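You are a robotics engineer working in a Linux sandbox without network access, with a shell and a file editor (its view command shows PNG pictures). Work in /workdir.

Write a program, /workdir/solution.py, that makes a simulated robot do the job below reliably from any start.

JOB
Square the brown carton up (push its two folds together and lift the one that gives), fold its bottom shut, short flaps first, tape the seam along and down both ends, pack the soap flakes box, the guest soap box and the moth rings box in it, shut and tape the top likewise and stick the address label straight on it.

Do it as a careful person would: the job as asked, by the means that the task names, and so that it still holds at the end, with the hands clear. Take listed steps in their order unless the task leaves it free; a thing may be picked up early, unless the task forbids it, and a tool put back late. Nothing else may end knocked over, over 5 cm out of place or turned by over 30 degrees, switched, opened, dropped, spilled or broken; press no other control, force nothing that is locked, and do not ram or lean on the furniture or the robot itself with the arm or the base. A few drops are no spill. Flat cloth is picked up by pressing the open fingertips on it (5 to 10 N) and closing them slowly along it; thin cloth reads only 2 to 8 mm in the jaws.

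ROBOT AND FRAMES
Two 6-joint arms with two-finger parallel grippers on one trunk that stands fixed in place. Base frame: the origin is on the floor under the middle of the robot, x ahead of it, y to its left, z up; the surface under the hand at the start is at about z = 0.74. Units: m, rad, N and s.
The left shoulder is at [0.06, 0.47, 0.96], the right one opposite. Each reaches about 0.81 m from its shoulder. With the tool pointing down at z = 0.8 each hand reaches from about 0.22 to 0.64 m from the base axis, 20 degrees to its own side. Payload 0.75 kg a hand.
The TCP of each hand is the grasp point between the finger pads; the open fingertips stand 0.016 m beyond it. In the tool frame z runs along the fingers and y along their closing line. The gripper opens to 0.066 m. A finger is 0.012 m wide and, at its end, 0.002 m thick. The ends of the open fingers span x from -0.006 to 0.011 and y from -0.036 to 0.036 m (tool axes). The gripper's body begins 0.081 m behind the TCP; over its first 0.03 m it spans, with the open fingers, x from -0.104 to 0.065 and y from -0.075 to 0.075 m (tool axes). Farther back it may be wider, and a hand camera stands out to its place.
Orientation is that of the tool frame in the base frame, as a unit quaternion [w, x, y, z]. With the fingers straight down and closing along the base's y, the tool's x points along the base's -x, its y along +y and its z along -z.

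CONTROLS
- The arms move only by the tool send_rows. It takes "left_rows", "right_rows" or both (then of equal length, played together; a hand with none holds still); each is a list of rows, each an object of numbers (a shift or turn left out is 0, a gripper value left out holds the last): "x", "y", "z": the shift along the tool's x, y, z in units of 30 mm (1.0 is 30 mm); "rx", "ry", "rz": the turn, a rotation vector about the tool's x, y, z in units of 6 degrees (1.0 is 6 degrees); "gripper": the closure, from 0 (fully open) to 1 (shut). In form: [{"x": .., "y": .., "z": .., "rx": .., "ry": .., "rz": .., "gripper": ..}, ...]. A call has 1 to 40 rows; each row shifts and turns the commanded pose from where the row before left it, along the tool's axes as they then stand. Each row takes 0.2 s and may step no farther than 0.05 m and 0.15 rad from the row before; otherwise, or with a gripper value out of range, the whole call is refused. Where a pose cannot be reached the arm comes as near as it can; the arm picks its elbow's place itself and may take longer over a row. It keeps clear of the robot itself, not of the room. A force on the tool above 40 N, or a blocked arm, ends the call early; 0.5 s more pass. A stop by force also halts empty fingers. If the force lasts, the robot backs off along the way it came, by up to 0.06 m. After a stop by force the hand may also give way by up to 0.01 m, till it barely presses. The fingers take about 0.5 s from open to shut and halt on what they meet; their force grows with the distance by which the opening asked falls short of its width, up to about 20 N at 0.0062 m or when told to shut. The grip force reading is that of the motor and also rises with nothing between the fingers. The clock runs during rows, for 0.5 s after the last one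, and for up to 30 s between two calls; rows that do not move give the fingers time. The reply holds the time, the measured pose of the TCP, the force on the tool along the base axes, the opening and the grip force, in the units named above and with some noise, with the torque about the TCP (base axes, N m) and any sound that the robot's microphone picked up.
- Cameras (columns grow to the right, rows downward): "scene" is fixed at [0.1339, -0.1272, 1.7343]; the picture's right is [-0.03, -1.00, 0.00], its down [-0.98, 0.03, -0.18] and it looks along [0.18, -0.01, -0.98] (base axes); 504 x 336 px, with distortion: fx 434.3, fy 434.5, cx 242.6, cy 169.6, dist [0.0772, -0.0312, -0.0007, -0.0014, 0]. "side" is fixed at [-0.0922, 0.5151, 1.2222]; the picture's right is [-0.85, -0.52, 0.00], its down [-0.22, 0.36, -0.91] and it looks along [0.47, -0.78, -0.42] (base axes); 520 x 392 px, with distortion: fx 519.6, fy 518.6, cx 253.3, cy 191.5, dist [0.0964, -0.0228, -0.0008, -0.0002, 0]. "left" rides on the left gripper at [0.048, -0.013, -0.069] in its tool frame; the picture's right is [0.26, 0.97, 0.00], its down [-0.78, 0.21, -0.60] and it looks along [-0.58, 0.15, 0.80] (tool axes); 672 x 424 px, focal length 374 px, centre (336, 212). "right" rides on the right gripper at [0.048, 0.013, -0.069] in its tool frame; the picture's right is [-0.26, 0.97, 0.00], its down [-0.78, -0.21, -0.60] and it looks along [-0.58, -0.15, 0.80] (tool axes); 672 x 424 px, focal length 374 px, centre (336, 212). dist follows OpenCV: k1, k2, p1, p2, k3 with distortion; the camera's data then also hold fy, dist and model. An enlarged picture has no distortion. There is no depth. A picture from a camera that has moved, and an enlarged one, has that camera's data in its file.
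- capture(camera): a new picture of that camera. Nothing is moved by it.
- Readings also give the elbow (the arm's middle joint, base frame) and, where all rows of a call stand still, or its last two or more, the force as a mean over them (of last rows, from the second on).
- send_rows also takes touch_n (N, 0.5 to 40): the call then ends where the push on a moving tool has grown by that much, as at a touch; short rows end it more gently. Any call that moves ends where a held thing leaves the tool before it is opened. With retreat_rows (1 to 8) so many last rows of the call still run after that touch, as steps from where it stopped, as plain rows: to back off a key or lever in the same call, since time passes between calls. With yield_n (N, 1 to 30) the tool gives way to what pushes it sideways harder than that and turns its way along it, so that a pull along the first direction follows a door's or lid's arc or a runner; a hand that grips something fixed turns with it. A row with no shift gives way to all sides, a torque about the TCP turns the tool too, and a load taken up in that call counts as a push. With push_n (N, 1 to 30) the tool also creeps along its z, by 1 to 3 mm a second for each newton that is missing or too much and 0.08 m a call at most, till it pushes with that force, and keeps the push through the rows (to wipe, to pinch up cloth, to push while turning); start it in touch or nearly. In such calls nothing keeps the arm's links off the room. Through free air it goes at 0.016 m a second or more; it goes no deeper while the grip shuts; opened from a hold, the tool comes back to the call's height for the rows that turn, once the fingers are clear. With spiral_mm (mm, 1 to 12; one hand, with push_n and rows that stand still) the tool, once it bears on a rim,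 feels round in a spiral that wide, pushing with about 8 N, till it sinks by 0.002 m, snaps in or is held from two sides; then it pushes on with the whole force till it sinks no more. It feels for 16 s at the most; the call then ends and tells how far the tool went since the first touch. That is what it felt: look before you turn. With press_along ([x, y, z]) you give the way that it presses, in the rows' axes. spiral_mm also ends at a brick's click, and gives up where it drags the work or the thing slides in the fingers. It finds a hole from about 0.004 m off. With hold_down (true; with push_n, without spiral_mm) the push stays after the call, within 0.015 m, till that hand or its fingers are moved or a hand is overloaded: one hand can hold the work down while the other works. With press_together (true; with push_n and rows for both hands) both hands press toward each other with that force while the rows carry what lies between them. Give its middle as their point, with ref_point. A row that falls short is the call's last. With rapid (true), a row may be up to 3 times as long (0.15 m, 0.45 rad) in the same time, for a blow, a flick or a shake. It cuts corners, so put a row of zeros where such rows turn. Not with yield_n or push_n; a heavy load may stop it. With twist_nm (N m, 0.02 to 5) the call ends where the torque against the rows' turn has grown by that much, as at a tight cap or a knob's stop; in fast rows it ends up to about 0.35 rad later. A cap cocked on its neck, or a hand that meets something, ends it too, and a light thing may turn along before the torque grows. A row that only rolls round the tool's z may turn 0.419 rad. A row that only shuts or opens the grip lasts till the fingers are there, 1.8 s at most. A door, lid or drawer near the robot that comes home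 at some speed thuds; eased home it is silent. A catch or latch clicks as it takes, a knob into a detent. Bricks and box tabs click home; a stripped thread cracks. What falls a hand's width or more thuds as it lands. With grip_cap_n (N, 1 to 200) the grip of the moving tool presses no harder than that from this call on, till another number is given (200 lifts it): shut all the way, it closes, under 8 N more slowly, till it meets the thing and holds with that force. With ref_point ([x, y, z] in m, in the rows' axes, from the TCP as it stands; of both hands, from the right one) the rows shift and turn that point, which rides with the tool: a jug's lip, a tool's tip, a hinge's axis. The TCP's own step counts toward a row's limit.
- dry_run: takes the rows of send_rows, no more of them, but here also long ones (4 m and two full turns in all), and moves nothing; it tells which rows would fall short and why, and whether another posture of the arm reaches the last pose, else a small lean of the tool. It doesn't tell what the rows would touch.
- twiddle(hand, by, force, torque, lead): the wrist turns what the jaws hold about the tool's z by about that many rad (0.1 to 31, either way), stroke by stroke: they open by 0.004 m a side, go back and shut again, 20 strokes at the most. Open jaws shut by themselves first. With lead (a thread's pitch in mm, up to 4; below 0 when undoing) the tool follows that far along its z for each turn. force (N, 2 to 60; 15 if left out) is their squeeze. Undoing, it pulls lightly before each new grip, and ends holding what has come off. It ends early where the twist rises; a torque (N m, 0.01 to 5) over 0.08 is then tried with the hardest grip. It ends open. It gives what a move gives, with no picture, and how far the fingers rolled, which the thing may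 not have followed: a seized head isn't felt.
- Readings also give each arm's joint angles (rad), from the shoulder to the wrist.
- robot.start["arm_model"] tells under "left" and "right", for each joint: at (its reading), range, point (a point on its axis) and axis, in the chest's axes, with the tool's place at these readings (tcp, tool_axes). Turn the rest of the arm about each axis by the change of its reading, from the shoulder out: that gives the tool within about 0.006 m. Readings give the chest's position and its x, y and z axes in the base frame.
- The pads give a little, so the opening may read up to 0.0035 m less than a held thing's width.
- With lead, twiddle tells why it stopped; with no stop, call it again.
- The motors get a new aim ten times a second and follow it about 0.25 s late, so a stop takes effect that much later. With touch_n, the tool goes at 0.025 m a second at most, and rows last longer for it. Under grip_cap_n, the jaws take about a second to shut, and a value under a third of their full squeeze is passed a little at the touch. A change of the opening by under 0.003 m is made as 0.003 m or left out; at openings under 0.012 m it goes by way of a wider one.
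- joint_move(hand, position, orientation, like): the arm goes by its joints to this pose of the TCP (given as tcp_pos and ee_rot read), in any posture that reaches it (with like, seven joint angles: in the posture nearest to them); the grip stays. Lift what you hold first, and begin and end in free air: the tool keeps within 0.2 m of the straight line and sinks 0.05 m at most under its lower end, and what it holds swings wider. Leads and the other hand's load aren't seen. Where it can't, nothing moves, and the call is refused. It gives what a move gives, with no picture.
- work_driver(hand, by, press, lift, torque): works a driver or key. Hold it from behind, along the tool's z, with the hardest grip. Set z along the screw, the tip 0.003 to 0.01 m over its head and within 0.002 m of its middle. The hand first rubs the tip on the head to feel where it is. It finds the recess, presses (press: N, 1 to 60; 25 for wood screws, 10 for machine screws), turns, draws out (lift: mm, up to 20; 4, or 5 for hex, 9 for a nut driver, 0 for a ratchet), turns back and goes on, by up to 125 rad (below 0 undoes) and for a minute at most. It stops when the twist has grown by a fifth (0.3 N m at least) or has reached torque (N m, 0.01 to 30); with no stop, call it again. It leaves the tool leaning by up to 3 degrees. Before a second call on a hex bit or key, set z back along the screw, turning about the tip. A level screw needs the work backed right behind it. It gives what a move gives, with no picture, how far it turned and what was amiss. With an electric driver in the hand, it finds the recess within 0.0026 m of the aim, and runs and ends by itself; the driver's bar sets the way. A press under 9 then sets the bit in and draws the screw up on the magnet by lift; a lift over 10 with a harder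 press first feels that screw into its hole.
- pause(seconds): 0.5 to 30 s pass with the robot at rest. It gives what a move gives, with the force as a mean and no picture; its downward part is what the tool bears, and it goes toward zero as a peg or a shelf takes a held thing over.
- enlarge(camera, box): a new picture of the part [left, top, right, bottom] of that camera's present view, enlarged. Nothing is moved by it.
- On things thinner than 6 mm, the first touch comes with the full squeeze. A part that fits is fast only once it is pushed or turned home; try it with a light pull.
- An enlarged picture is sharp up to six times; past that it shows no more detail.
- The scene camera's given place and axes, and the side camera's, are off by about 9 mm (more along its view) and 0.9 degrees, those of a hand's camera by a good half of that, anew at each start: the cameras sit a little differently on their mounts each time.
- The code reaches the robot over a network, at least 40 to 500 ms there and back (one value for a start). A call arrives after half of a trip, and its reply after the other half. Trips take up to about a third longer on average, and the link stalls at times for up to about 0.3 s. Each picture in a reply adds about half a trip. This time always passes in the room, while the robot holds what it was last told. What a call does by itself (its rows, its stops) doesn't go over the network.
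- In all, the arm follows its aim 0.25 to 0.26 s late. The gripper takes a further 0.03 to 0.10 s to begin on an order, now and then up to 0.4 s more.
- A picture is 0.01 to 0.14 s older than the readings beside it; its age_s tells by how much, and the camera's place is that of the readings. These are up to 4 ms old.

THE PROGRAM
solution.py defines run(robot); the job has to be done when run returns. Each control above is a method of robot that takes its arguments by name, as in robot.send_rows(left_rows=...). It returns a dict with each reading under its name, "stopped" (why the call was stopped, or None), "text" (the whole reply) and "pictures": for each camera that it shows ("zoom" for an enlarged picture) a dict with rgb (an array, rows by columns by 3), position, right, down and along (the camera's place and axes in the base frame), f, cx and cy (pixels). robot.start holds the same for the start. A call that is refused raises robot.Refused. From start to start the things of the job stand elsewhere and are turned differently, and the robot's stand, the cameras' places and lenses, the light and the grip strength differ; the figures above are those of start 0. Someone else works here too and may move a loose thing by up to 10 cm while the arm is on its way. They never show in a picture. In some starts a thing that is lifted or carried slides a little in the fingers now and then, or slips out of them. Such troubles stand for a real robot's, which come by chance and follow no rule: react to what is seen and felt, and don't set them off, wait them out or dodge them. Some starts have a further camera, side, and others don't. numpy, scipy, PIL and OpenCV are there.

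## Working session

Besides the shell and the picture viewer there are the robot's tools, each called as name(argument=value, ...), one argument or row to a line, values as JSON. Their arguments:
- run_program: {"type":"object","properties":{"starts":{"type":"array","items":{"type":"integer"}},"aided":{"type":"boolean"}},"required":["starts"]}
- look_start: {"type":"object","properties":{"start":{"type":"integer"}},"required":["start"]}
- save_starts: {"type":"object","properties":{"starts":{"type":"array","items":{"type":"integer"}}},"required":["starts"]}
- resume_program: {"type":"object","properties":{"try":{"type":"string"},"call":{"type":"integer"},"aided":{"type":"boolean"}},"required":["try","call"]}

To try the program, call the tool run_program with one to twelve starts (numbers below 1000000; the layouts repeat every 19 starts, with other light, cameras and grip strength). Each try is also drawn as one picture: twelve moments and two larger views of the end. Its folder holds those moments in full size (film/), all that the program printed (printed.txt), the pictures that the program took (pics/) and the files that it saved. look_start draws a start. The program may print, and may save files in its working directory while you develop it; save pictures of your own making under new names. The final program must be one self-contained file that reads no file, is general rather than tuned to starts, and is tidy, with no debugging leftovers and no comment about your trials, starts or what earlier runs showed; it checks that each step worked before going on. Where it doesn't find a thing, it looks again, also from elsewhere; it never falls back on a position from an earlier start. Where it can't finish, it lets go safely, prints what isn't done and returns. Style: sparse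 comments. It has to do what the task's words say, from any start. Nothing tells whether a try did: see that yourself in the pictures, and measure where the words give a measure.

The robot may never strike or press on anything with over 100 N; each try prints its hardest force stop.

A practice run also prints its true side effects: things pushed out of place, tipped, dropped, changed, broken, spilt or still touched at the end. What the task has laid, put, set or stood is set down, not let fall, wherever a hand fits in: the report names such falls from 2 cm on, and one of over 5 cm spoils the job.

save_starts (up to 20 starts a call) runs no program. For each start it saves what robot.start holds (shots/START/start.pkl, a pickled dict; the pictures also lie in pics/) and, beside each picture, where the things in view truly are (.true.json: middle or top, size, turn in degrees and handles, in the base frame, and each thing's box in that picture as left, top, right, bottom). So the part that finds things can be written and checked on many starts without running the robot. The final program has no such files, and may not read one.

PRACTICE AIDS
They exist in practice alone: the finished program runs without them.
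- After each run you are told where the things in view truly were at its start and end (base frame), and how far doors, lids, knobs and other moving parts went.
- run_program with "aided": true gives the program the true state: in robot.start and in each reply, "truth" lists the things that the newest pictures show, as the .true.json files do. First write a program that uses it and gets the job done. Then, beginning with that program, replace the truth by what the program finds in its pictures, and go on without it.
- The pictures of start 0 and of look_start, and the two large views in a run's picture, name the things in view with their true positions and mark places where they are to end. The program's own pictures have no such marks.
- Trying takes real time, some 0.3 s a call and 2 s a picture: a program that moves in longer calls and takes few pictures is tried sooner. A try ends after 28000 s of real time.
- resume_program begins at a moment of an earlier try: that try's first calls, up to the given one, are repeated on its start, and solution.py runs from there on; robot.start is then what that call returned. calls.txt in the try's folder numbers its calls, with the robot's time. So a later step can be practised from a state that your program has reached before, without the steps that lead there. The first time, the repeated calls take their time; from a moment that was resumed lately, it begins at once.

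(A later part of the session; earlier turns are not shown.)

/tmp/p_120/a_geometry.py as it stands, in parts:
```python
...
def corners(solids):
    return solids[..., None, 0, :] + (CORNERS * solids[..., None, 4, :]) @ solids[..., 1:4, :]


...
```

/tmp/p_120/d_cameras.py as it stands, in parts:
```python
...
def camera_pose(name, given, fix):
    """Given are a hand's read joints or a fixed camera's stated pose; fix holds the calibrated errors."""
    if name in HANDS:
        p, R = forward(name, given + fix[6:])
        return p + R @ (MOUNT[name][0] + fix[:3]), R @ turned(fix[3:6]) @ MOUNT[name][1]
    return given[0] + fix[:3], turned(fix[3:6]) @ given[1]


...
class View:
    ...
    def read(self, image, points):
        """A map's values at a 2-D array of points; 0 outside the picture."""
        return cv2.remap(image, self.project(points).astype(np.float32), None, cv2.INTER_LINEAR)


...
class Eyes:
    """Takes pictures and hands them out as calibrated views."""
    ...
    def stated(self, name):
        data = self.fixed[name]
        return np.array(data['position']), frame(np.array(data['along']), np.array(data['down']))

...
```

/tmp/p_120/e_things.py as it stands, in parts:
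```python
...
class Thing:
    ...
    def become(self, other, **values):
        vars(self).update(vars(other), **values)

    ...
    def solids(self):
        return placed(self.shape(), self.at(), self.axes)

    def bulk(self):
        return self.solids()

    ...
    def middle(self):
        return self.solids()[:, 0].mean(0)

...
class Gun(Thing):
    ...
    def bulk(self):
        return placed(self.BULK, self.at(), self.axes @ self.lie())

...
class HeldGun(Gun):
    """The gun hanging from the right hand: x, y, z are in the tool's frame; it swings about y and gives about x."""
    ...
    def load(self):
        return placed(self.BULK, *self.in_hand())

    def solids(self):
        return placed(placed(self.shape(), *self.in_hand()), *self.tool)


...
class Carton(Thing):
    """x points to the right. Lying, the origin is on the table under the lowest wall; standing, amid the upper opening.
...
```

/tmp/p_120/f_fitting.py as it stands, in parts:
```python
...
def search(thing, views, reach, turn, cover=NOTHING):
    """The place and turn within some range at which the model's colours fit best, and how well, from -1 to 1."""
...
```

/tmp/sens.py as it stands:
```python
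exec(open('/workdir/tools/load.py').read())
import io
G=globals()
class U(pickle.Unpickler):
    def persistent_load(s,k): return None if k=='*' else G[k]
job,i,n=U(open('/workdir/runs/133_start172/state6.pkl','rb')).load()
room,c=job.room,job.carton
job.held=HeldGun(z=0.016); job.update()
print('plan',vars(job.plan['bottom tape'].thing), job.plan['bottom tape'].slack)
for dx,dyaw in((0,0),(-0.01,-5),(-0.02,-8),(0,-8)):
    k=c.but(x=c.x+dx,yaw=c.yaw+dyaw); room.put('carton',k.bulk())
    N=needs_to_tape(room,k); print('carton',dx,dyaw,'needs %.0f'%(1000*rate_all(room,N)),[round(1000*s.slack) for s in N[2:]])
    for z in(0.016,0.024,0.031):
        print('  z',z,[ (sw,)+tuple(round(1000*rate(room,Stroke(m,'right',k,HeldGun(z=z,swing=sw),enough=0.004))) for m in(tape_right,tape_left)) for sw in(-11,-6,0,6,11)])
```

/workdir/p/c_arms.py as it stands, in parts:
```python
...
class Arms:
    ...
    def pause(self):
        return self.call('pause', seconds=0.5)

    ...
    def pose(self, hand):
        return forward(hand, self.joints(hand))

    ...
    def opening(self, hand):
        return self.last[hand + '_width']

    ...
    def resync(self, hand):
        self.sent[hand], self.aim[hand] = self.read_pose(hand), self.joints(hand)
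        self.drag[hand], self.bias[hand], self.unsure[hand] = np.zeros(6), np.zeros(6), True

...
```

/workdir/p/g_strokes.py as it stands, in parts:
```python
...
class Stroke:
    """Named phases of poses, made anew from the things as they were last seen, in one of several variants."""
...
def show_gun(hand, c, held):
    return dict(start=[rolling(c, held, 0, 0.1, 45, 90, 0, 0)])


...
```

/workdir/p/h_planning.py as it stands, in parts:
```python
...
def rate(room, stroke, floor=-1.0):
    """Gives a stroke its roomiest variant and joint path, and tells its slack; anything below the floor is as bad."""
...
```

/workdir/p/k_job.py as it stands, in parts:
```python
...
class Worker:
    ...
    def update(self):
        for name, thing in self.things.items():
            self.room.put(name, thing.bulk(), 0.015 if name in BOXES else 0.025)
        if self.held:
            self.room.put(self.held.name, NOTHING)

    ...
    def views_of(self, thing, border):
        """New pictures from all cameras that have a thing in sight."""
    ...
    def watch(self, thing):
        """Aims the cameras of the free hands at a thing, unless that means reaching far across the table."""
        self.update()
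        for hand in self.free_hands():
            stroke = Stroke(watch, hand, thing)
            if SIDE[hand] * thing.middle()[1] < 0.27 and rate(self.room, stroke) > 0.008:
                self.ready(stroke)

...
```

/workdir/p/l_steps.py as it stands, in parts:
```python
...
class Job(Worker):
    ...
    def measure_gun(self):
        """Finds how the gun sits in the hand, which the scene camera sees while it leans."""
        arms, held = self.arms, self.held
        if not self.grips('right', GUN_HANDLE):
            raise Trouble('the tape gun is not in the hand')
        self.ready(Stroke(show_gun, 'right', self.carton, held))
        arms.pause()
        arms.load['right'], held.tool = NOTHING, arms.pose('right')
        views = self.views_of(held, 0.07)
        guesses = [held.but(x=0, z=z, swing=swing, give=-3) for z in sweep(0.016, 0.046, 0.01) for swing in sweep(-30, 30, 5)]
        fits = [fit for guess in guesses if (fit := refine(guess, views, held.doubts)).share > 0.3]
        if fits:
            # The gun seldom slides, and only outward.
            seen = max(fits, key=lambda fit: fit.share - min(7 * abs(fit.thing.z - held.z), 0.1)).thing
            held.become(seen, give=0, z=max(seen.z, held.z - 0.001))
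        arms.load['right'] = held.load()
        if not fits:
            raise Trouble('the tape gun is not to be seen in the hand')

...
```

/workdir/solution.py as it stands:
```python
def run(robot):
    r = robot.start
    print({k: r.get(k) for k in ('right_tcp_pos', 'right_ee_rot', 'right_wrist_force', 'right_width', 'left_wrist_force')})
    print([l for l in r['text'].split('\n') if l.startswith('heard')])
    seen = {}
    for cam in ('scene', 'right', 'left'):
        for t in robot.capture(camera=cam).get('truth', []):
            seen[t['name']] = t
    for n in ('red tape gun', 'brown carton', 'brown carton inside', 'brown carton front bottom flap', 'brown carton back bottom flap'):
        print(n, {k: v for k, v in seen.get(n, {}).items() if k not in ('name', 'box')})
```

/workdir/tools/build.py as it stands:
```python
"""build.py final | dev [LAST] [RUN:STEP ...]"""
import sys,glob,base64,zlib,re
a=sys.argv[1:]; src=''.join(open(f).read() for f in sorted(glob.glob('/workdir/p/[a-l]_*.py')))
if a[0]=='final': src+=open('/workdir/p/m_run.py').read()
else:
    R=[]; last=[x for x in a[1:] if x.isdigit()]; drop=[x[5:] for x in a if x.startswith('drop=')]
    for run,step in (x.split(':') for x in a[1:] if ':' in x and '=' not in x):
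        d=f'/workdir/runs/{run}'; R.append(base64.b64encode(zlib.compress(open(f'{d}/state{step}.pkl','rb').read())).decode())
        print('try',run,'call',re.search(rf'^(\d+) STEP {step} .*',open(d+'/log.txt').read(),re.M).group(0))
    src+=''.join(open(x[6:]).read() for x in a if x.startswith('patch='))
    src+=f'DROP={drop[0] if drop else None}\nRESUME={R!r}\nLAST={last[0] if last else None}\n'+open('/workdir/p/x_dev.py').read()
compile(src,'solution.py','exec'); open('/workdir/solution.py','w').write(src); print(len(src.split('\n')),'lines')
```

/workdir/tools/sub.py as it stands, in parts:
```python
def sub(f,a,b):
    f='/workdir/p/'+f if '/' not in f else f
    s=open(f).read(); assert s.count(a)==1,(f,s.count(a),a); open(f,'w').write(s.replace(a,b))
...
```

```bash
cd /workdir && cp keep/final_135.py solution.py && sed -n 572,690p solution.py; grep -n "class Thing" -A52 solution.py; ls shots | tr '\n' ' '
```

```text
# ---------------------------------------------------------------- cameras and their calibration

MOUNT = {hand: (vec(0.0478, SIDE[hand] * 0.0126, -0.0695),
                frame(vec(-0.5768, -SIDE[hand] * 0.1528, 0.8025), vec(-0.7757, -SIDE[hand] * 0.2055, -0.5967)))
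         for hand in HANDS}


def looking(hand, eye, target, across):
    """The tool pose that aims a hand's camera; across is roughly the picture's downward."""
    shift, axes = MOUNT[hand]
    R = frame(target - eye, across) @ axes.T
    return eye - R @ shift, R


def camera_pose(name, given, fix):
    """Given are a hand's read joints or a fixed camera's stated pose; fix holds the calibrated errors."""
    if name in HANDS:
        p, R = forward(name, given + fix[6:])
        return p + R @ (MOUNT[name][0] + fix[:3]), R @ turned(fix[3:6]) @ MOUNT[name][1]
    return given[0] + fix[:3], turned(fix[3:6]) @ given[1]


def tints(rgb):
    """Log ratios red : green and green : blue, and log brightness."""
    return np.log(rgb.astype(np.float32) + 4) @ np.float32([[1, 0, 1 / 3], [-1, 1, 1 / 3], [0, -1, 1 / 3]])


def table_tint(views):
    values = np.concatenate([tints(view.rgb[::6, ::6]).reshape(-1, 3) for view in views])
    return np.median(values[(np.abs(values[:, :2]).max(1) < 0.25) & (values[:, 2] > np.percentile(values[:, 2], 55))], 0)


class View:
    """An undistorted picture with its camera's pose and the robot's shape at that moment."""

    def __init__(self, name, picture, given, fix, robot_shape, white):
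        self.name, self.given, self.robot_shape, self.white, self.maps = name, given, robot_shape, white, {}
        self.rgb, self.f, self.centre = picture['rgb'], picture['f'], vec(picture['cx'], picture['cy']) - 0.5
        self.size = vec(*self.rgb.shape[1::-1])
        self.eye, self.axes = camera_pose(name, given, fix)

    def project(self, points):
        local = (points - self.eye) @ self.axes
        return self.centre + self.f * local[..., :2] / np.maximum(local[..., 2:], 1e-6)

    def rays(self, pixels):
        return unit(np.insert((pixels - self.centre) / self.f, 2, 1, axis=-1) @ self.axes.T)

    def at_height(self, pixels, z):
        rays = self.rays(pixels)
        return self.eye + rays * (z - self.eye[2]) / rays[..., 2:]

    def inside(self, pixels, border=2):
        return ((pixels > border) & (pixels < self.size - 1 - border)).all(-1)

    def tints(self):
        return cv2.GaussianBlur(tints(self.rgb), (0, 0), 0.8) - self.white

    def covered(self):
        mask = np.zeros(self.rgb.shape[:2], np.uint8)
        for points in corners(grown(self.robot_shape, 0.003)):
            depth = (points - self.eye) @ self.axes[:, 2]
            if depth.min() > 0.005:
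                cv2.fillConvexPoly(mask, cv2.convexHull(self.project(points).astype(np.int32)), 1)
        return mask > 0

    def share(self, colour):
        """How much each pixel looks like a colour, from -1 to 1; 0 where the robot is in the way."""
        if colour not in self.maps:
            hue, (weakest, strongest), (darkest, lightest) = np.float32(colour[:2]), colour[2], colour[3]
            tint, light = self.tints[..., :2], self.tints[..., 2]
            strength = np.clip(tint @ hue / (hue @ hue), weakest, strongest)[..., None]
            off = norm(tint - strength * hue) / (0.045 + 0.12 * norm(hue) * strength[..., 0])
            off += np.abs(light - np.clip(light, darkest, lightest)) / 0.08
            self.maps[colour] = np.where(self.covered, 0, 2 * np.exp(-0.5 * off ** 2) - 1).astype(np.float32)
        return self.maps[colour]

    def read(self, image, points):
        """A map's values at a 2-D array of points; 0 outside the picture."""
        return cv2.remap(image, self.project(points).astype(np.float32), None, cv2.INTER_LINEAR)


def features(view):
    grey = cv2.cvtColor(view.rgb, cv2.COLOR_RGB2GRAY)
    found, codes = cv2.SIFT_create(1200, contrastThreshold=0.02).detectAndCompute(grey, None)
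    if len(found) < 12:
        return np.zeros((0, 2)), np.zeros((0, 128), np.float32)
    return np.array([point.pt for point in found]) - 0.25, np.sqrt(codes / (codes.sum(1, keepdims=True) + 1e-6))


def matches(one, two, found_one, found_two):
    """Index pairs of features that two views share, on or above the table."""
    base = two.eye - one.eye
    if min(len(found_one[0]), len(found_two[0])) < 12 or norm(base) < 0.02:
        return []
    alike = found_one[1] @ found_two[1].T
    a, b = np.arange(len(alike)), alike.argmax(1)
    mutual, best = alike.argmax(0)[b] == a, alike[a, b]
    alike[a, b] = 0
    keep = mutual & (1 - best < 0.64 * (1 - alike.max(1)))
    a, b = a[keep], b[keep]
    u, v = one.rays(found_one[0][a]), two.rays(found_two[0][b])
    uv = (u * v).sum(1)
    s, t = (u @ base - uv * (v @ base)) / (1 - uv ** 2 + 1e-9), (uv * (u @ base) - v @ base) / (1 - uv ** 2 + 1e-9)
    P, Q = one.eye + s[:, None] * u, two.eye + t[:, None] * v
    keep = (np.minimum(s, t) > 0.12) & (norm(P - Q) < 0.1 * np.minimum(s, t) + 0.02) & (abs(P[:, 2] - 0.85) < 0.22)
    a, b = a[keep], b[keep]
    if len(a) < 12:
        return []
    _, good = cv2.findEssentialMat((found_one[0][a] - one.centre) / one.f, (found_two[0][b] - two.centre) / two.f,
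                                   np.eye(3), cv2.RANSAC, 0.999, 1 / 374)
    return [] if good is None or good.sum() < 12 else zip(a[good[:, 0] > 0], b[good[:, 0] > 0])


def feature_tracks(views):
    """Rows of (view, point, column, row), and a first guess of each point."""
    found, parent = [features(view) for view in views], {}
821:class Thing:
822-    """A model that can be fitted to pictures: a shape(), a colour for each of its solids, a place and a turn.
823-
824-    z is the level of what it stands on, height that of its origin above it; doubts are the values that a look may change.
825-    """
826-    x = y = yaw = height = 0.0
827-    z, doubts = TABLE, PLACE
828-
829-    def __init__(self, **values):
830-        vars(self).update(values)
831-
832-    def but(self, **values):
833-        return type(self)(**{**vars(self), **values})
834-
835-    def become(self, other, **values):
836-        vars(self).update(vars(other), **values)
837-
838-    @property
839-    def axes(self):
840-        return np.array([self.ex, self.ey, Z]).T
841-
842-    @property
843-    def ex(self):
844-        return vec(cos(self.yaw), sin(self.yaw), 0)
845-
846-    @property
847-    def ey(self):
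848-        return vec(-sin(self.yaw), cos(self.yaw), 0)
849-
850-    def at(self, x=0.0, y=0.0, z=0.0):
851-        return vec(self.x, self.y, self.z + self.height) + self.axes @ vec(x, y, z)
852-
853-    def solids(self):
854-        return placed(self.shape(), self.at(), self.axes)
855-
856-    def bulk(self):
857-        return self.solids()
858-
859-    def screen(self):
860-        """Parts that are not fitted but hide others."""
861-        return NOTHING
862-
863-    def middle(self):
864-        return self.solids()[:, 0].mean(0)
865-
866-    def distance(self, other):
867-        return norm(corners(self.solids()) - corners(other.solids())).mean()
868-
869-    def variants(self):
870-        """How the thing may lie when it has to be looked for anew."""
871-        return [self]
872-
873-    def towards(self, other, share):
0 1 10 101 102 103 104 105 106 107 108 109 11 110 111 112 113 114 115 116 117 118 119 12 120 13 14 15 16 17 18 2 3 4 5 6 7 8 9 
```

```bash
cd /workdir && sed -n 1038,1190p solution.py; grep -n "def looking" -A8 solution.py
```

```text
# ---------------------------------------------------------------- fitting models to pictures

EDGE_LINES = np.array([(np.insert(signs, k, 0), np.eye(3)[k]) for k in range(3) for signs in itertools.product((-1, 1), repeat=2)])


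class Edges:
    """Points on the edges of a model that a view should show, with the solid seen on either side of them."""

    def __init__(self, thing, view, spacing=0.01, cover=NOTHING):
        solids = thing.solids()
        eye = np.einsum('kij,kj->ki', solids[:, 1:4], view.eye - solids[:, 0])
        facing = (EDGE_LINES[:, 0] * eye[:, None] > solids[:, None, 4]).any(2)
        count = np.round(2 * solids[:, 4] @ EDGE_LINES[:, 1].T / spacing + 0.1).astype(int) * facing
        part, line = np.divmod(np.repeat(np.arange(count.size), count.ravel()), 12)
        along = np.concatenate([(np.arange(n) + 0.5) / n * 2 - 1 for n in count.ravel()])
        self.part, self.local = part, EDGE_LINES[line, 0] + EDGE_LINES[line, 1] * along[:, None]
        self.points = self.on(solids)
        across = cross(unit(self.points - view.eye), solids[part, 1 + line // 4])
        self.across, pixels = unit(across + 1e-9), view.project(self.points)
        self.keep(view.inside(pixels, 6) & (norm(across) > 0.3))
        self.keep(~view.covered[tuple(view.project(self.points).astype(int).T[::-1])])
        self.keep(cast(view.eye, self.points, joined([solids, cover, thing.screen()]))[2] > -0.0015)
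        (one, normal_one, past_one), (two, normal_two, past_two) = (
            cast(view.eye, self.points + side * self.across, solids) for side in (-0.0007, 0.0007))
        self.sides, self.outer = np.column_stack([one, two]), (one < 0) != (two < 0)
        unlike = np.array([[a != b for a in thing.colours] for b in thing.colours])[one, two]
        crease = (np.abs((normal_one * normal_two).sum(1)) < 0.8) | (np.abs(past_one - past_two) > 0.02)
        self.outer |= unlike & (one >= 0)
        self.keep(self.outer | crease & (one >= 0))

    def keep(self, which):
        vars(self).update({key: value[which] for key, value in vars(self).items()})

    def on(self, solids):
        own = solids[self.part]
        return own[:, 0] + np.einsum('ni,nij->nj', self.local * own[:, 4], own[:, 1:4])

    def evidence(self, thing, view, offsets):
        """How much the picture looks like each edge, at even offsets across it."""
        step = offsets[1] - offsets[0]
        pixel = np.median(norm(self.points - view.eye)) / view.f
        k = max(1, round(pixel / step))
        wide = offsets[0] + step * np.arange(-2 * k, len(offsets) + 2 * k)
        points = self.points[:, None] + wide[:, None] * self.across[:, None]
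        tint = view.read(view.tints, points)
        slope = norm((tint[:, 3 * k:-k] - tint[:, k:-3 * k]) * [1.5, 1.5, 1])
        shares = {colour: view.read(view.share(colour), points) / 2 + 0.5 for colour in set(thing.colours)}
        shares, n = np.array([shares[colour] for colour in thing.colours]), np.arange(len(points))
        fits = 1.0
        for (own, other), part in zip((self.sides.T, self.sides.T[::-1]), (slice(0, -4 * k), slice(4 * k, None))):
            fits = fits * np.where(own[:, None] >= 0, shares[own, n], 1 - shares[other, n])[:, part]
        near_best = cv2.dilate(slope, np.ones((1, 4 * k + 1)))
        return (slope / (near_best + 1e-6)) ** 4 * slope / (slope + 0.08) * (0.1 + fits) * np.where(self.outer, 1, 0.6)[:, None]


def search(thing, views, reach, turn, cover=NOTHING):
    """The place and turn within some range at which the model's colours fit best, and how well, from -1 to 1."""
    random, radius = np.random.default_rng(0), np.ptp(corners(thing.solids())[..., :2], axis=(0, 1)).max() / 2
    blur = min(max(reach / 3, 0.006), 0.025, 0.6 * radius)
    centre = thing.middle()
    shifts, turns = sweep(-reach, reach, blur / 2), sweep(-turn, turn, math.degrees(blur / radius) / 1.5)
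    shifts = np.array(list(itertools.product(shifts, shifts, [0])))
    score, total = np.zeros((len(turns), len(shifts))), 1e-9
    for view in views:
        edges = Edges(thing, view, 0.006, cover)
        edges.keep(edges.outer)
        if len(edges.points) < 5:
            continue
        which = random.integers(len(edges.points), size=240)
        points = edges.points[which] + random.uniform(-1.5 * blur, 1.5 * blur, (240, 1)) * edges.across[which]
        hit = cast(view.eye, points, thing.solids())[0]
        colour_of, sign = np.where(hit < 0, edges.sides[which].max(1), hit), np.where(hit < 0, -1., 1.)
        weight = len(edges.points) / 240
        total += len(edges.points)
        for colour in set(thing.colours):
            own = np.array([colour == other for other in thing.colours])[colour_of]
            for i, angle in enumerate(turns if own.any() else ()):
                spots = centre + (points[own] - centre) @ rot(Z, angle).T + shifts[:, None]
                score[i] += weight * view.read(view.share(colour), spots) @ sign[own]
    score = score / total - 0.01 * norm(shifts) / reach - 0.01 * np.abs(turns)[:, None] / turn
    i, j = np.unravel_index(score.argmax(), score.shape)
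    x, y, _ = centre + shifts[j] + rot(Z, turns[i]) @ (thing.at() - centre)
    thing = thing.but(x=x, y=y, yaw=thing.yaw + turns[i])
    if blur > 0.008:
        return search(thing, views, blur * 0.9, math.degrees(blur / radius), cover)
    return thing, score[i, j]


Fit = collections.namedtuple('Fit', 'thing share score')


def refine(thing, views, spread, cover=NOTHING):
    """Fits the values named in spread to the pictures' edges; tells the share of the outline found, and a score of all edges."""
    keys, first = list(spread), vec(*(getattr(thing, key) for key in spread))
    overhead = 0.002 + 0.01 * max(thing.middle()[2] - 0.85, 0)
    doubt = vec(*spread.values(), *(0.001 if view.name in HANDS else overhead for view in views for _ in 'uv'))
    change = np.zeros(len(doubt))
    for reach, blurs in ((0.012, (0.005, 0.003)), (0.006, (0.002, 0.0012)), (0.004, (0.001, 0.0007))):
        offsets, rows, evidence, outer = np.linspace(-reach, reach, 25), [], [], []
        nudged = [thing.but(**{key: getattr(thing, key) + 0.01 * spread[key]}).solids() for key in keys]
        for i, view in enumerate(views):
            edges = Edges(thing, view, cover=cover)
            if len(edges.points) > 3:
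                J = np.zeros((len(edges.points), len(doubt)))
                J[:, :len(keys)] = np.transpose([((edges.on(solids) - edges.points) * edges.across).sum(1) / 0.01 for solids in nudged])
                own = slice(len(keys) + 2 * i, len(keys) + 2 * i + 2)
                J[:, own] = edges.across @ view.axes[:, :2] * doubt[own]
                edges.points = edges.points + edges.across * (J[:, own] @ change[own])[:, None]
                rows.append(J)
                evidence.append(edges.evidence(thing, view, offsets))
                outer.append(edges.outer)
        if not rows:
            return Fit(thing, 0.0, 0.0)
        J, evidence, outer, step = np.concatenate(rows), np.concatenate(evidence), np.concatenate(outer), 0 * change
        for blur in np.repeat(blurs, 5):
            likely = evidence * np.exp(-0.5 * ((offsets - (J @ step)[:, None]) / blur) ** 2)
            mass = likely.sum(1) + 1e-9
            weighted = J.T * (mass / (mass + 0.4)) / (3 * blur) ** 2
            step = np.linalg.solve(weighted @ J + np.eye(len(doubt)), weighted @ (likely @ offsets / mass) - change)
        change += step
        thing = thing.but(**dict(zip(keys, first + (change * doubt)[:len(keys)])))
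    found = (evidence * (np.abs(offsets - (J @ step)[:, None]) < 0.002)).max(1) > 0.25
    return Fit(thing, found[outer].sum() / (outer.sum() + 5), found.sum() - 0.5 * len(found))


def best_fit(guesses, views, cover=NOTHING):
    return max((refine(guess, views, guess.doubts, cover) for guess in guesses), key=lambda fit: fit.score)


def locate(thing, views, cover):
    """Fits a thing near where it is thought to be and, unless that fits well, within a hand's length of there."""
    fits = []
    for reach, turn in ((0.018, 8), (0.13, 45)):
        fits.append(best_fit([search(thing, views, reach, turn, cover)[0]], views, cover))
        if fits[-1].share > 0.8:
            break
    return max(fits, key=lambda fit: fit.score)


def overlap(carton, views):
    """How many square centimetres of the carton's outline are filled with its colour, less those that are not."""
    total = 0
    for view in views:
        mask = np.zeros(view.rgb.shape[:2], np.uint8)
        for points in corners(carton.solids()):
            cv2.fillConvexPoly(mask, cv2.convexHull(view.project(points).astype(np.int32)), 1)
        total += view.share(CARD)[mask > 0].sum() * (100 * norm(carton.middle() - view.eye) / view.f) ** 2
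    return total


def fit_flaps(carton, views, cover, sides=('near', 'far', 'left', 'right') * 2):
    """Tries flaps of a standing carton at all their likely angles."""
    for side in sides:
579:def looking(hand, eye, target, across):
580-    """The tool pose that aims a hand's camera; across is roughly the picture's downward."""
581-    shift, axes = MOUNT[hand]
582-    R = frame(target - eye, across) @ axes.T
583-    return eye - R @ shift, R
584-
585-
586-def camera_pose(name, given, fix):
587-    """Given are a hand's read joints or a fixed camera's stated pose; fix holds the calibrated errors."""
```

```bash
cd /workdir && sed -n 757,803p solution.py; cat > /tmp/vis.py <<'E'
exec(open('/workdir/tools/load.py').read())
for s in list(range(19)):
    p=json.load(open(glob.glob(f'/workdir/shots/{s}/pics/*scene.json')[0]))
    import PIL.Image as I
    W,H=I.open(glob.glob(f'/workdir/shots/{s}/pics/*scene.png')[0]).size
    eye=np.array(p['position']); A=np.column_stack([p['right'],p['down'],p['along']])
    out=[]
    for legs,y in((0,-0.16),(0,-0.1),(90,-0.16)):
        c=Carton(x=0.34,y=y,yaw=-90,lying=False,wall=90,legs=legs,left=90,right=90,near=90,far=90)
        h=HeldGun(z=0.016); h.tool=show_gun('right',c,h)['start'][0]
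        P=corners(h.solids()[:7]); loc=(P-eye)@A; uv=np.array([p['cx'],p['cy']])+p['f']*loc[...,:2]/loc[...,2:]
        ins=((uv>0)&(uv<[W,H])).all(-1); out.append('%.2f/%.2f'%(ins[0].mean(),ins[1:].mean()))
    print(s,eye.round(2),np.round(p['along'],2),out)
E
OMP_NUM_THREADS=1 python /tmp/vis.py 2>&1 | tail -20 | cut -c1-150
```

```text
    firm = np.bincount(point_of[good], minlength=len(points)) >= 3
    return {name: fix[part] for name, part in span.items()}, points[firm], support


class Eyes:
    """Takes pictures and hands them out as calibrated views."""

    def __init__(self, arms):
        self.arms = arms
        pictures = arms.robot.start['pictures']
        self.fixed = {name: {key: value for key, value in picture.items() if key != 'rgb'} | {'shape': picture['rgb'].shape}
                      for name, picture in pictures.items() if name in ('scene', 'side')}
        self.fix = {name: np.zeros(12 if name in HANDS else 6) for name in (*HANDS, *self.fixed)}
        self.white = dict.fromkeys(self.fix)

    def stated(self, name):
        data = self.fixed[name]
        return np.array(data['position']), frame(np.array(data['along']), np.array(data['down']))

    def take(self, name, box=None):
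        arms = self.arms
        if box is None:
            picture = arms.robot.capture(camera=name)['pictures'][name]
        else:
            picture = arms.robot.enlarge(camera=name, box=[int(round(side)) for side in box])['pictures']['zoom']
        given = arms.read_joints(name) if name in HANDS else self.stated(name)
        return View(name, picture, given, self.fix[name], joined(arms.shape(hand) for hand in HANDS), self.white[name])

    def quarters(self, name):
        height, width = self.fixed[name]['shape'][:2]
        return [self.take(name, vec(u, v, u + 0.54, v + 0.54) * [width, height, width, height])
                for u in (0, 0.46) for v in (0, 0.46)]

    def around(self, name, points):
        """A fixed camera's picture, enlarged on some points; None if they are out of its sight."""
        data = self.fixed[name]
        eye, axes = camera_pose(name, self.stated(name), self.fix[name])
        local = (np.reshape(points, (-1, 3)) - eye) @ axes
        size = vec(*data['shape'][1::-1])
        pixels = data['f'] * local[:, :2] / local[:, 2:] + [data['cx'], data['cy']]
        low, high = np.maximum(pixels.min(0), 0), np.minimum(pixels.max(0), size)
        if local[:, 2].min() < 0.05 or (high - low).min() < 8:
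            return None
        extent = size * np.clip(1.06 * ((high - low) / size).max(), 1 / 6, 0.98)
        corner = np.clip((low + high - extent) / 2, 0, size - extent)
        return self.take(name, [*corner, *(corner + extent)])

0 [ 0.13 -0.13  1.73] [ 0.18 -0.   -0.98] ['1.00/1.00', '1.00/1.00', '1.00/1.00']
1 [ 0.47 -0.08  1.76] [-0.03 -0.04 -1.  ] ['0.50/1.00', '0.75/1.00', '0.75/1.00']
2 [0.09 0.12 1.73] [ 0.29 -0.24 -0.93] ['0.50/1.00', '1.00/1.00', '1.00/1.00']
3 [ 0.11 -0.05  1.73] [ 0.18  0.07 -0.98] ['0.50/1.00', '1.00/1.00', '1.00/1.00']
4 [ 0.01 -0.09  2.07] [ 0.26  0.01 -0.97] ['1.00/1.00', '1.00/1.00', '1.00/1.00']
5 [ 0.07 -0.18  2.05] [ 0.19  0.08 -0.98] ['1.00/1.00', '1.00/1.00', '1.00/1.00']
6 [0.14 0.02 1.74] [ 0.25 -0.04 -0.97] ['0.88/1.00', '1.00/1.00', '1.00/1.00']
7 [ 0.09 -0.    1.69] [ 0.33 -0.16 -0.93] ['0.88/1.00', '1.00/1.00', '1.00/1.00']
8 [-0.15 -0.24  2.02] [ 0.4   0.09 -0.91] ['1.00/1.00', '1.00/1.00', '1.00/1.00']
9 [0.46 0.02 1.73] [-0.11 -0.14 -0.98] ['0.50/1.00', '0.75/1.00', '1.00/1.00']
10 [ 0.16 -0.05  1.73] [ 0.25 -0.03 -0.97] ['1.00/1.00', '1.00/1.00', '1.00/1.00']
11 [0.2  0.11 1.7 ] [ 0.28 -0.06 -0.96] ['0.50/1.00', '0.50/1.00', '0.50/1.00']
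12 [ 0.23 -0.17  1.76] [ 0.26  0.07 -0.96] ['1.00/1.00', '1.00/1.00', '1.00/1.00']
13 [ 0.1  -0.1   1.71] [ 0.34 -0.13 -0.93] ['1.00/1.00', '1.00/1.00', '1.00/1.00']
14 [0.08 0.01 1.73] [ 0.35 -0.02 -0.93] ['0.62/1.00', '1.00/1.00', '1.00/1.00']
15 [0.44 0.05 1.74] [ 0.03 -0.13 -0.99] ['0.50/1.00', '0.62/1.00', '0.50/1.00']
16 [-0.01 -0.47  2.04] [ 0.31  0.22 -0.93] ['1.00/1.00', '1.00/1.00', '1.00/1.00']
17 [0.07 0.07 1.73] [ 0.3  -0.07 -0.95] ['0.50/1.00', '1.00/1.00', '1.00/1.00']
18 [ 0.72 -0.18  1.69] [-0.31  0.16 -0.94] ['0.50/1.00', '1.00/1.00', '1.00/1.00']
```

```bash
cd /workdir && cat > /tmp/vis.py <<'E'
exec(open('/workdir/tools/load.py').read())
import PIL.Image as I
D={}
for f in glob.glob('/workdir/shots/*/pics/*scene.json')+glob.glob('/workdir/runs/*/pics/000_scene.json'):
    s=int(re.search(r'(?:start|shots/)(\d+)',f).group(1)); p=json.load(open(f)); W,H=I.open(f[:-4]+'png').size
    D[s]=p,W,H
def seen(s,h):
    p,W,H=D[s]; eye=np.array(p['position']); A=np.column_stack([p['right'],p['down'],p['along']])
    P=corners(h.solids()[:7]); loc=(P-eye)@A; uv=np.array([p['cx'],p['cy']])+p['f']*loc[...,:2]/loc[...,2:]
    ins=((uv>0)&(uv<[W,H])).all(-1); return ins[0].mean(),ins[1:].mean()
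if __name__=='__main__':
  print(len(D),'starts')
  for s in sorted(D):
    out=[]
    for legs,y in((0,-0.16),(90,-0.16)):
        c=Carton(x=0.34,y=y,yaw=-90,lying=False,wall=90,legs=legs,left=90,right=90,near=90,far=90)
        h=HeldGun(z=0.016); h.tool=show_gun('right',c,h)['start'][0]; out.append(seen(s,h))
    if out[0][1]<0.95 or out[0][0]<0.45: print(s,np.round(D[s][0]['position'],2),np.round(D[s][0]['along'],2),np.round(D[s][0]['right'],2),np.round(out,2).ravel())
E
OMP_NUM_THREADS=1 python /tmp/vis.py 2>&1 | tail -30 | cut -c1-150
```

```text
141 starts
30 [0.43 0.12 1.73] [-0.02 -0.11 -0.99] [-0.98  0.18  0.  ] [0.   0.38 0.   0.58]
50 [0.44 0.2  1.74] [-0.03 -0.25 -0.97] [-0.99  0.1   0.  ] [0.   0.75 0.5  1.  ]
91 [ 0.58 -0.02  1.72] [-0.1  -0.06 -0.99] [-0.52  0.86  0.  ] [0.   0.5  0.25 0.83]
125 [0.21 0.18 1.69] [ 0.3  -0.11 -0.95] [-0.34 -0.94  0.  ] [0.25 0.96 0.5  1.  ]
132 [ 0.4  -0.11  1.75] [ 0.03  0.09 -1.  ] [ 0.95 -0.3   0.  ] [0.38 1.   0.5  1.  ]
163 [0.46 0.16 1.73] [-0.06 -0.14 -0.99] [-0.92  0.4   0.  ] [0.   0.17 0.   0.5 ]
```

```bash
cd /workdir && grep -n "^class Arms" -A62 solution.py | cut -d- -f2- | cut -c1-150; grep -l "class Eyes" p/*; grep -l "def measure_gun" p/*
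```

```text
305:class Arms:
    """Drives the arms in true joint angles, which are the read ones plus a calibrated offset."""

    def __init__(self, robot):
        self.robot, self.last = robot, robot.start
        self.offset = {hand: np.zeros(6) for hand in HANDS}
        self.width = {hand: self.last[hand + '_width'] for hand in HANDS}
        self.load = {hand: NOTHING for hand in HANDS}
        self.sent, self.aim, self.drag, self.bias, self.unsure = {}, {}, {}, {}, {}
        self.heard = ''
        for hand in HANDS:
            self.resync(hand)

    def call(self, name, **arguments):
        self.last = getattr(self.robot, name)(**arguments)
        self.heard += ''.join(line for line in self.last['text'].splitlines() if line.startswith('heard'))
        if self.last['stopped']:
            # A stop resets the commanded poses of both hands.
            for hand in HANDS:
                self.resync(hand)
            return False
        return True

    def pause(self):
        return self.call('pause', seconds=0.5)

    def read_pose(self, hand):
        w, x, y, z = self.last[hand + '_ee_rot']
        return np.array(self.last[hand + '_tcp_pos']), Rotation.from_quat([x, y, z, w]).as_matrix()

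    def read_joints(self, hand):
        coarse = np.delete(self.last[hand + '_joint angles'], 2)
        fine = nearest_posture(hand, [self.read_pose(hand)], coarse)
        return fine[0] if fine is not None and np.abs(fine[0] - coarse).max() < 0.012 else coarse

    def joints(self, hand):
        return self.read_joints(hand) + self.offset[hand]

    def pose(self, hand):
        return forward(hand, self.joints(hand))

    def goal(self, hand):
        return forward(hand, self.aim[hand])

    def lag(self, hand, point):
        """How far a point that rides with the tool is from where it is aimed."""
        (p, R), (P, Q) = self.pose(hand), self.goal(hand)
        return p - P + (R - Q) @ point

    def opening(self, hand):
        return self.last[hand + '_width']

    def force(self, hand):
        return np.array(self.last[hand + '_wrist_force'])

    def tool_shape(self, hand, width=None):
        return joined([hand_shape(hand, max(self.width[hand], self.opening(hand)) if width is None else width),
                       self.load[hand]])

    def shape(self, hand):
        return arm_shape(hand, self.joints(hand), self.tool_shape(hand))

    def resync(self, hand):
p/d_cameras.py
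p/l_steps.py
```

```bash
cd /workdir && python - <<'E'
exec(open('tools/sub.py').read())
sub('d_cameras.py','''    def around(self, name, points):
        """A fixed camera's picture, enlarged on some points; None if they are out of its sight."""
        data = self.fixed[name]
        eye, axes = camera_pose(name, self.stated(name), self.fix[name])
        local = (np.reshape(points, (-1, 3)) - eye) @ axes
        size = vec(*data['shape'][1::-1])
        pixels = data['f'] * local[:, :2] / local[:, 2:] + [data['cx'], data['cy']]
        low, high = np.maximum(pixels.min(0), 0), np.minimum(pixels.max(0), size)
        if local[:, 2].min() < 0.05 or (high - low).min() < 8:
''','''    def sight(self, name, points):
        """Where points lie in a fixed camera's picture, how far ahead of it they are, and the picture's size."""
        data = self.fixed[name]
        eye, axes = camera_pose(name, self.stated(name), self.fix[name])
        local = (np.reshape(points, (-1, 3)) - eye) @ axes
        return data['f'] * local[:, :2] / local[:, 2:] + [data['cx'], data['cy']], local[:, 2], vec(*data['shape'][1::-1])

    def sees(self, name, thing):
        pixels, _, size = self.sight(name, corners(thing.solids()))
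        return ((pixels > 0) & (pixels < size)).all(1).mean() > 0.85

    def around(self, name, points):
        """A fixed camera's picture, enlarged on some points; None if they are out of its sight."""
        pixels, depths, size = self.sight(name, points)
        low, high = np.maximum(pixels.min(0), 0), np.minimum(pixels.max(0), size)
        if depths.min() < 0.05 or (high - low).min() < 8:
''')
sub('l_steps.py','''        """Finds how the gun sits in the hand, which the scene camera sees while it leans."""''','''        """Finds how the gun sits in the hand. It leans for the scene camera; if that misses it, the left hand looks too."""''')
sub('l_steps.py','''        arms.load['right'], held.tool = NOTHING, arms.pose('right')
        views = self.views_of(held, 0.07)
''','''        held.tool = arms.pose('right')
        if not self.eyes.sees('scene', held):
            self.watch(held)
        arms.load['right'] = NOTHING
        views = self.views_of(held, 0.07)
''')
E
cat > /tmp/w.py <<'E'
exec(open('/tmp/sens.py').read().split("print('plan'")[0].replace('133_start172','134_start163'))
for x,y,yaw in((0.34,-0.16,-90),(0.34,-0.2,-100),(0.36,-0.08,-80),(0.4,-0.12,-90)):
  for legs in(0,90):
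    k=c.but(x=x,y=y,yaw=yaw,legs=legs); room.put('carton',k.bulk()); h=HeldGun(z=0.016); h.tool=show_gun('right',k,h)['start'][0]
    s=Stroke(watch,'left',h); print(x,y,legs,h.middle().round(2),job.eyes.sees('scene',h),round(1000*rate(room,s)),s.variant)
E
OMP_NUM_THREADS=1 python /tmp/w.py 2>&1 | tail -9 | cut -c1-150
```

```text
0.34 -0.16 0 [ 0.34 -0.2   1.15] False 13 {'side': 25, 'steep': 48, 'flip': -1}
0.34 -0.16 90 [ 0.34 -0.2   1.08] False 15 {'side': 0, 'steep': 48, 'flip': -1}
0.34 -0.2 0 [ 0.33 -0.24  1.15] False 13 {'side': 25, 'steep': 48, 'flip': -1}
0.34 -0.2 90 [ 0.33 -0.24  1.08] False 15 {'side': 0, 'steep': 48, 'flip': -1}
0.36 -0.08 0 [ 0.37 -0.12  1.15] False 15 {'side': 0, 'steep': 48, 'flip': -1}
0.36 -0.08 90 [ 0.37 -0.12  1.08] True 15 {'side': 0, 'steep': 48, 'flip': -1}
0.4 -0.12 0 [ 0.4  -0.16  1.15] False 14 {'side': 25, 'steep': 48, 'flip': -1}
0.4 -0.12 90 [ 0.4  -0.16  1.08] False 15 {'side': 0, 'steep': 48, 'flip': -1}
```

```bash
cd /workdir && grep -n "def resync" -A8 p/*.py | cut -d- -f3- | cut -c1-140; cat > /tmp/pt.py <<'E'
_tape = Job.tape
def tape(s, place):
    if not getattr(s, 'fixed_up', 0):
        s.fixed_up = 1
        a = s.arms; a.pause()
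        for h in HANDS: a.resync(h)
        a.width['left'], a.width['right'] = a.opening('left'), 0
        s.gun_place = s.gun.but(); s.held = HeldGun(z=0.016); a.load['right'] = s.held.load()
        s.carton.become(s.carton, x=.343, y=-.167, yaw=-93); s.update()
        sees = Eyes.sees
        for blind in (True, False):
            Eyes.sees = (lambda *a: True) if blind else sees
            s.held = HeldGun(z=0.016); a.load['right'] = s.held.load()
            try: s.measure_gun()
            except Trouble as e: print(e)
    return _tape(s, place)
Job.tape = tape
E
python tools/build.py dev 6 patch=/tmp/pt.py 134_start163:5
```

```text
p/c_arms.py:78:    def resync(self, hand):
        self.sent[hand], self.aim[hand] = self.read_pose(hand), self.joints(hand)
        self.drag[hand], self.bias[hand], self.unsure[hand] = np.zeros(6), np.zeros(6), True

    def command(self, hand, q):
        """The pose to ask for so that the joints come to rest at q, despite weight and friction."""
        self.drag[hand] = np.clip(self.drag[hand] + (q - self.aim[hand]) / 0.003, -1, 1)
        self.aim[hand] = q
        return q - self.offset[hand] + sag(q) + STICTION * self.drag[hand] + self.bias[hand]
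try 134_start163 call 338 STEP 5 tape the bottom clock 518 real 595 MB 389
2867 lines
```

resume_program(
  try="132_start163",
  call=521,
  aided=true,
)

```text
start 163: the program ran to its end; ended at 1017 s after 100 calls; force stops 0; side effects: none; picture: runs/136_start163/film.png
truly, at the start (base frame, m): soap flakes box middle [0.45, 0.187, 0.77], turned -127.0 degrees; brown carton inside top [0.426, 0.011, 0.818], turned -83.0 degrees; guest soap box middle [0.391, 0.293, 0.76], turned 154.0 degrees; moth rings box middle [0.321, 0.185, 0.771], turned -93.0 degrees; address label middle [0.608, 0.225, 0.815], turned -94.0 degrees; label feeder middle [0.634, 0.224, 0.777], turned -94.0 degrees; brown carton front bottom flap middle [0.382, 0.006, 0.742], turned to 0.0 degrees (shut 90.0, open 0.0); brown carton left bottom flap middle [0.383, 0.036, 0.748], turned to 0.0 degrees (shut 90.0, open 0.0); brown carton back bottom flap middle [0.4, -0.143, 0.751], turned to 0.0 degrees (shut 90.0, open 0.0); brown carton right bottom flap middle [0.407, -0.172, 0.744], turned to -0.0 degrees (shut 90.0, open 0.0); brown carton left wall middle [0.465, 0.046, 0.748], turned to 2.0 degrees (shut 90.0, open 0.0); brown carton back wall middle [0.486, -0.133, 0.751], turned to 178.0 degrees (shut 90.0, open 0.0); brown carton left top flap middle [0.547, 0.056, 0.748], turned to 0.0 degrees (shut 90.0, open 0.0); brown carton right wall middle [0.489, -0.163, 0.744], turned to 2.0 degrees (shut 90.0, open 0.0); brown carton front top flap middle [0.554, 0.026, 0.742], turned to 0.0 degrees (shut 90.0, open 0.0); brown carton back top flap middle [0.572, -0.123, 0.751], turned to 0.0 degrees (shut 90.0, open 0.0)
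truly, at the end (base frame, m): brown carton middle [0.265, -0.164, 0.864], turned -94.0 degrees; soap flakes box middle [0.469, 0.445, 0.77], turned -90.0 degrees; brown carton inside top [0.341, -0.169, 0.906], turned -94.0 degrees; guest soap box middle [0.346, 0.421, 0.76], turned 90.0 degrees; moth rings box middle [0.519, 0.32, 0.771], turned -135.0 degrees; address label middle [0.608, 0.225, 0.815], turned -94.0 degrees; brown carton right bottom flap middle [0.337, -0.237, 0.908], turned to 90.0 degrees (shut 90.0, open 0.0); brown carton left bottom flap middle [0.346, -0.1, 0.908], turned to 90.0 degrees (shut 90.0, open 0.0); brown carton right wall middle [0.335, -0.275, 0.864], turned to 89.8 degrees (shut 90.0, open 0.0); brown carton left wall middle [0.348, -0.062, 0.864], turned to 89.8 degrees (shut 90.0, open 0.0); brown carton back bottom flap middle [0.38, -0.171, 0.912], turned to 90.2 degrees (shut 90.0, open 0.0); brown carton front bottom flap middle [0.303, -0.166, 0.912], turned to 90.3 degrees (shut 90.0, open 0.0); brown carton back wall middle [0.418, -0.174, 0.864], turned to 90.2 degrees (shut 90.0, open 0.0); brown carton right top flap middle [0.335, -0.275, 0.782], turned to 0.0 degrees (shut 90.0, open 0.0); brown carton left top flap middle [0.348, -0.062, 0.782], turned to -0.0 degrees (shut 90.0, open 0.0); brown carton back top flap middle [0.418, -0.174, 0.778], turned to 0.1 degrees (shut 90.0, open 0.0)
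truly, parts that move: brown carton front bottom flap turns from 90 (shut) to 0 (open) degrees: 0 at the start, -6.6 to 90.3 on the way, 90.3 at the end; brown carton left bottom flap turns from 90 (shut) to 0 (open) degrees: 0 at the start, 0 to 90 on the way, 90 at the end; brown carton back bottom flap turns from 90 (shut) to 0 (open) degrees: 0 at the start, -4.7 to 90.3 on the way, 90.2 at the end; brown carton right bottom flap turns from 90 (shut) to 0 (open) degrees: -0 at the start, -0 to 93.9 on the way, 90 at the end; brown carton left wall turns from 90 (shut) to 0 (open) degrees: 2 at the start, 2 to 90.1 on the way, 89.8 at the end; brown carton back wall turns from 90 (shut) to 0 (open) degrees: 178 at the start, 90 to 178 on the way, 90.2 at the end; brown carton left top flap turns from 90 (shut) to 0 (open) degrees: 0 at the start, 0 to 0 on the way, -0 at the end; brown carton right wall turns from 90 (shut) to 0 (open) degrees: 2 at the start, 2 to 90.1 on the way, 89.8 at the end
finished | call 438 real 263 MB 115
```

```bash
cd /workdir && ls runs | tail -2 && grep -E "GUN|READY (tape|watch|show|align)|tape_right\.(press|top)|NOTE|STOP" runs/136_start163/log.txt | cut -c1-150; python tools/build.py final
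```

```text
135_start163
136_start163
342 READY show_gun right {} 15
346 GUN#0 0.3,0.0,15.1 swing 4.2 share 0.41 | T (array([ 0., -4., -0.]), -8.4)
347 READY show_gun right {} 15
351 READY watch left {'side': 25, 'steep': 48, 'flip': -1} 11
355 GUN#1 -3.3,0.0,15.0 swing -7.9 share 0.44 | T (array([-0., -4.,  0.]), -8.5)
356 READY show_gun right {} 15
358 READY watch left {'side': 25, 'steep': 48, 'flip': -1} 11
362 GUN#2 -3.0,0.0,14.0 swing -7.2 share 0.47 | T (array([-2., -5., -0.]), -9.1)
373 READY tape_right right {} 15
375    tape_right.press send_ R[1, -2, 8] w22.4 heard: rip
376    tape_right.top send_ R[-1, -2, 4] w23.0 heard: rip, rip, rip, rip
390 READY show_gun right {} 15
392 READY watch left {'side': 25, 'steep': 48, 'flip': -1} 14
396 GUN#6 -3.1,0.0,13.0 swing -5.6 share 0.49 | T (array([-1., -4., -0.]), -6.2)
404 READY tape_left right {'lean': 11} 3
417 READY show_gun right {} 15
419 READY watch left {'side': 25, 'steep': 48, 'flip': -1} 13
423 GUN#9 -2.9,0.0,12.7 swing -3.5 share 0.48 | T (array([-1., -5.,  5.]), -5.2)
433 READY watch left {'side': 0, 'steep': 48, 'flip': -1} 15
434 READY watch right {'side': 0, 'steep': 48, 'flip': 1} 15
2740 lines
```

```bash
cd /workdir && python tools/build.py final && OMP_NUM_THREADS=1 timeout 550 python tools/smoke.py 2>&1 | tail -5 | cut -c1-200; cp solution.py keep/final_137.py; diff solution.py keep/final_132.py | grep -c '^[<>]'; awk 'length>140' solution.py | wc -l
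```

```text
2740 lines
The carton is packed, taped and labelled.
calls 733
30
0
```

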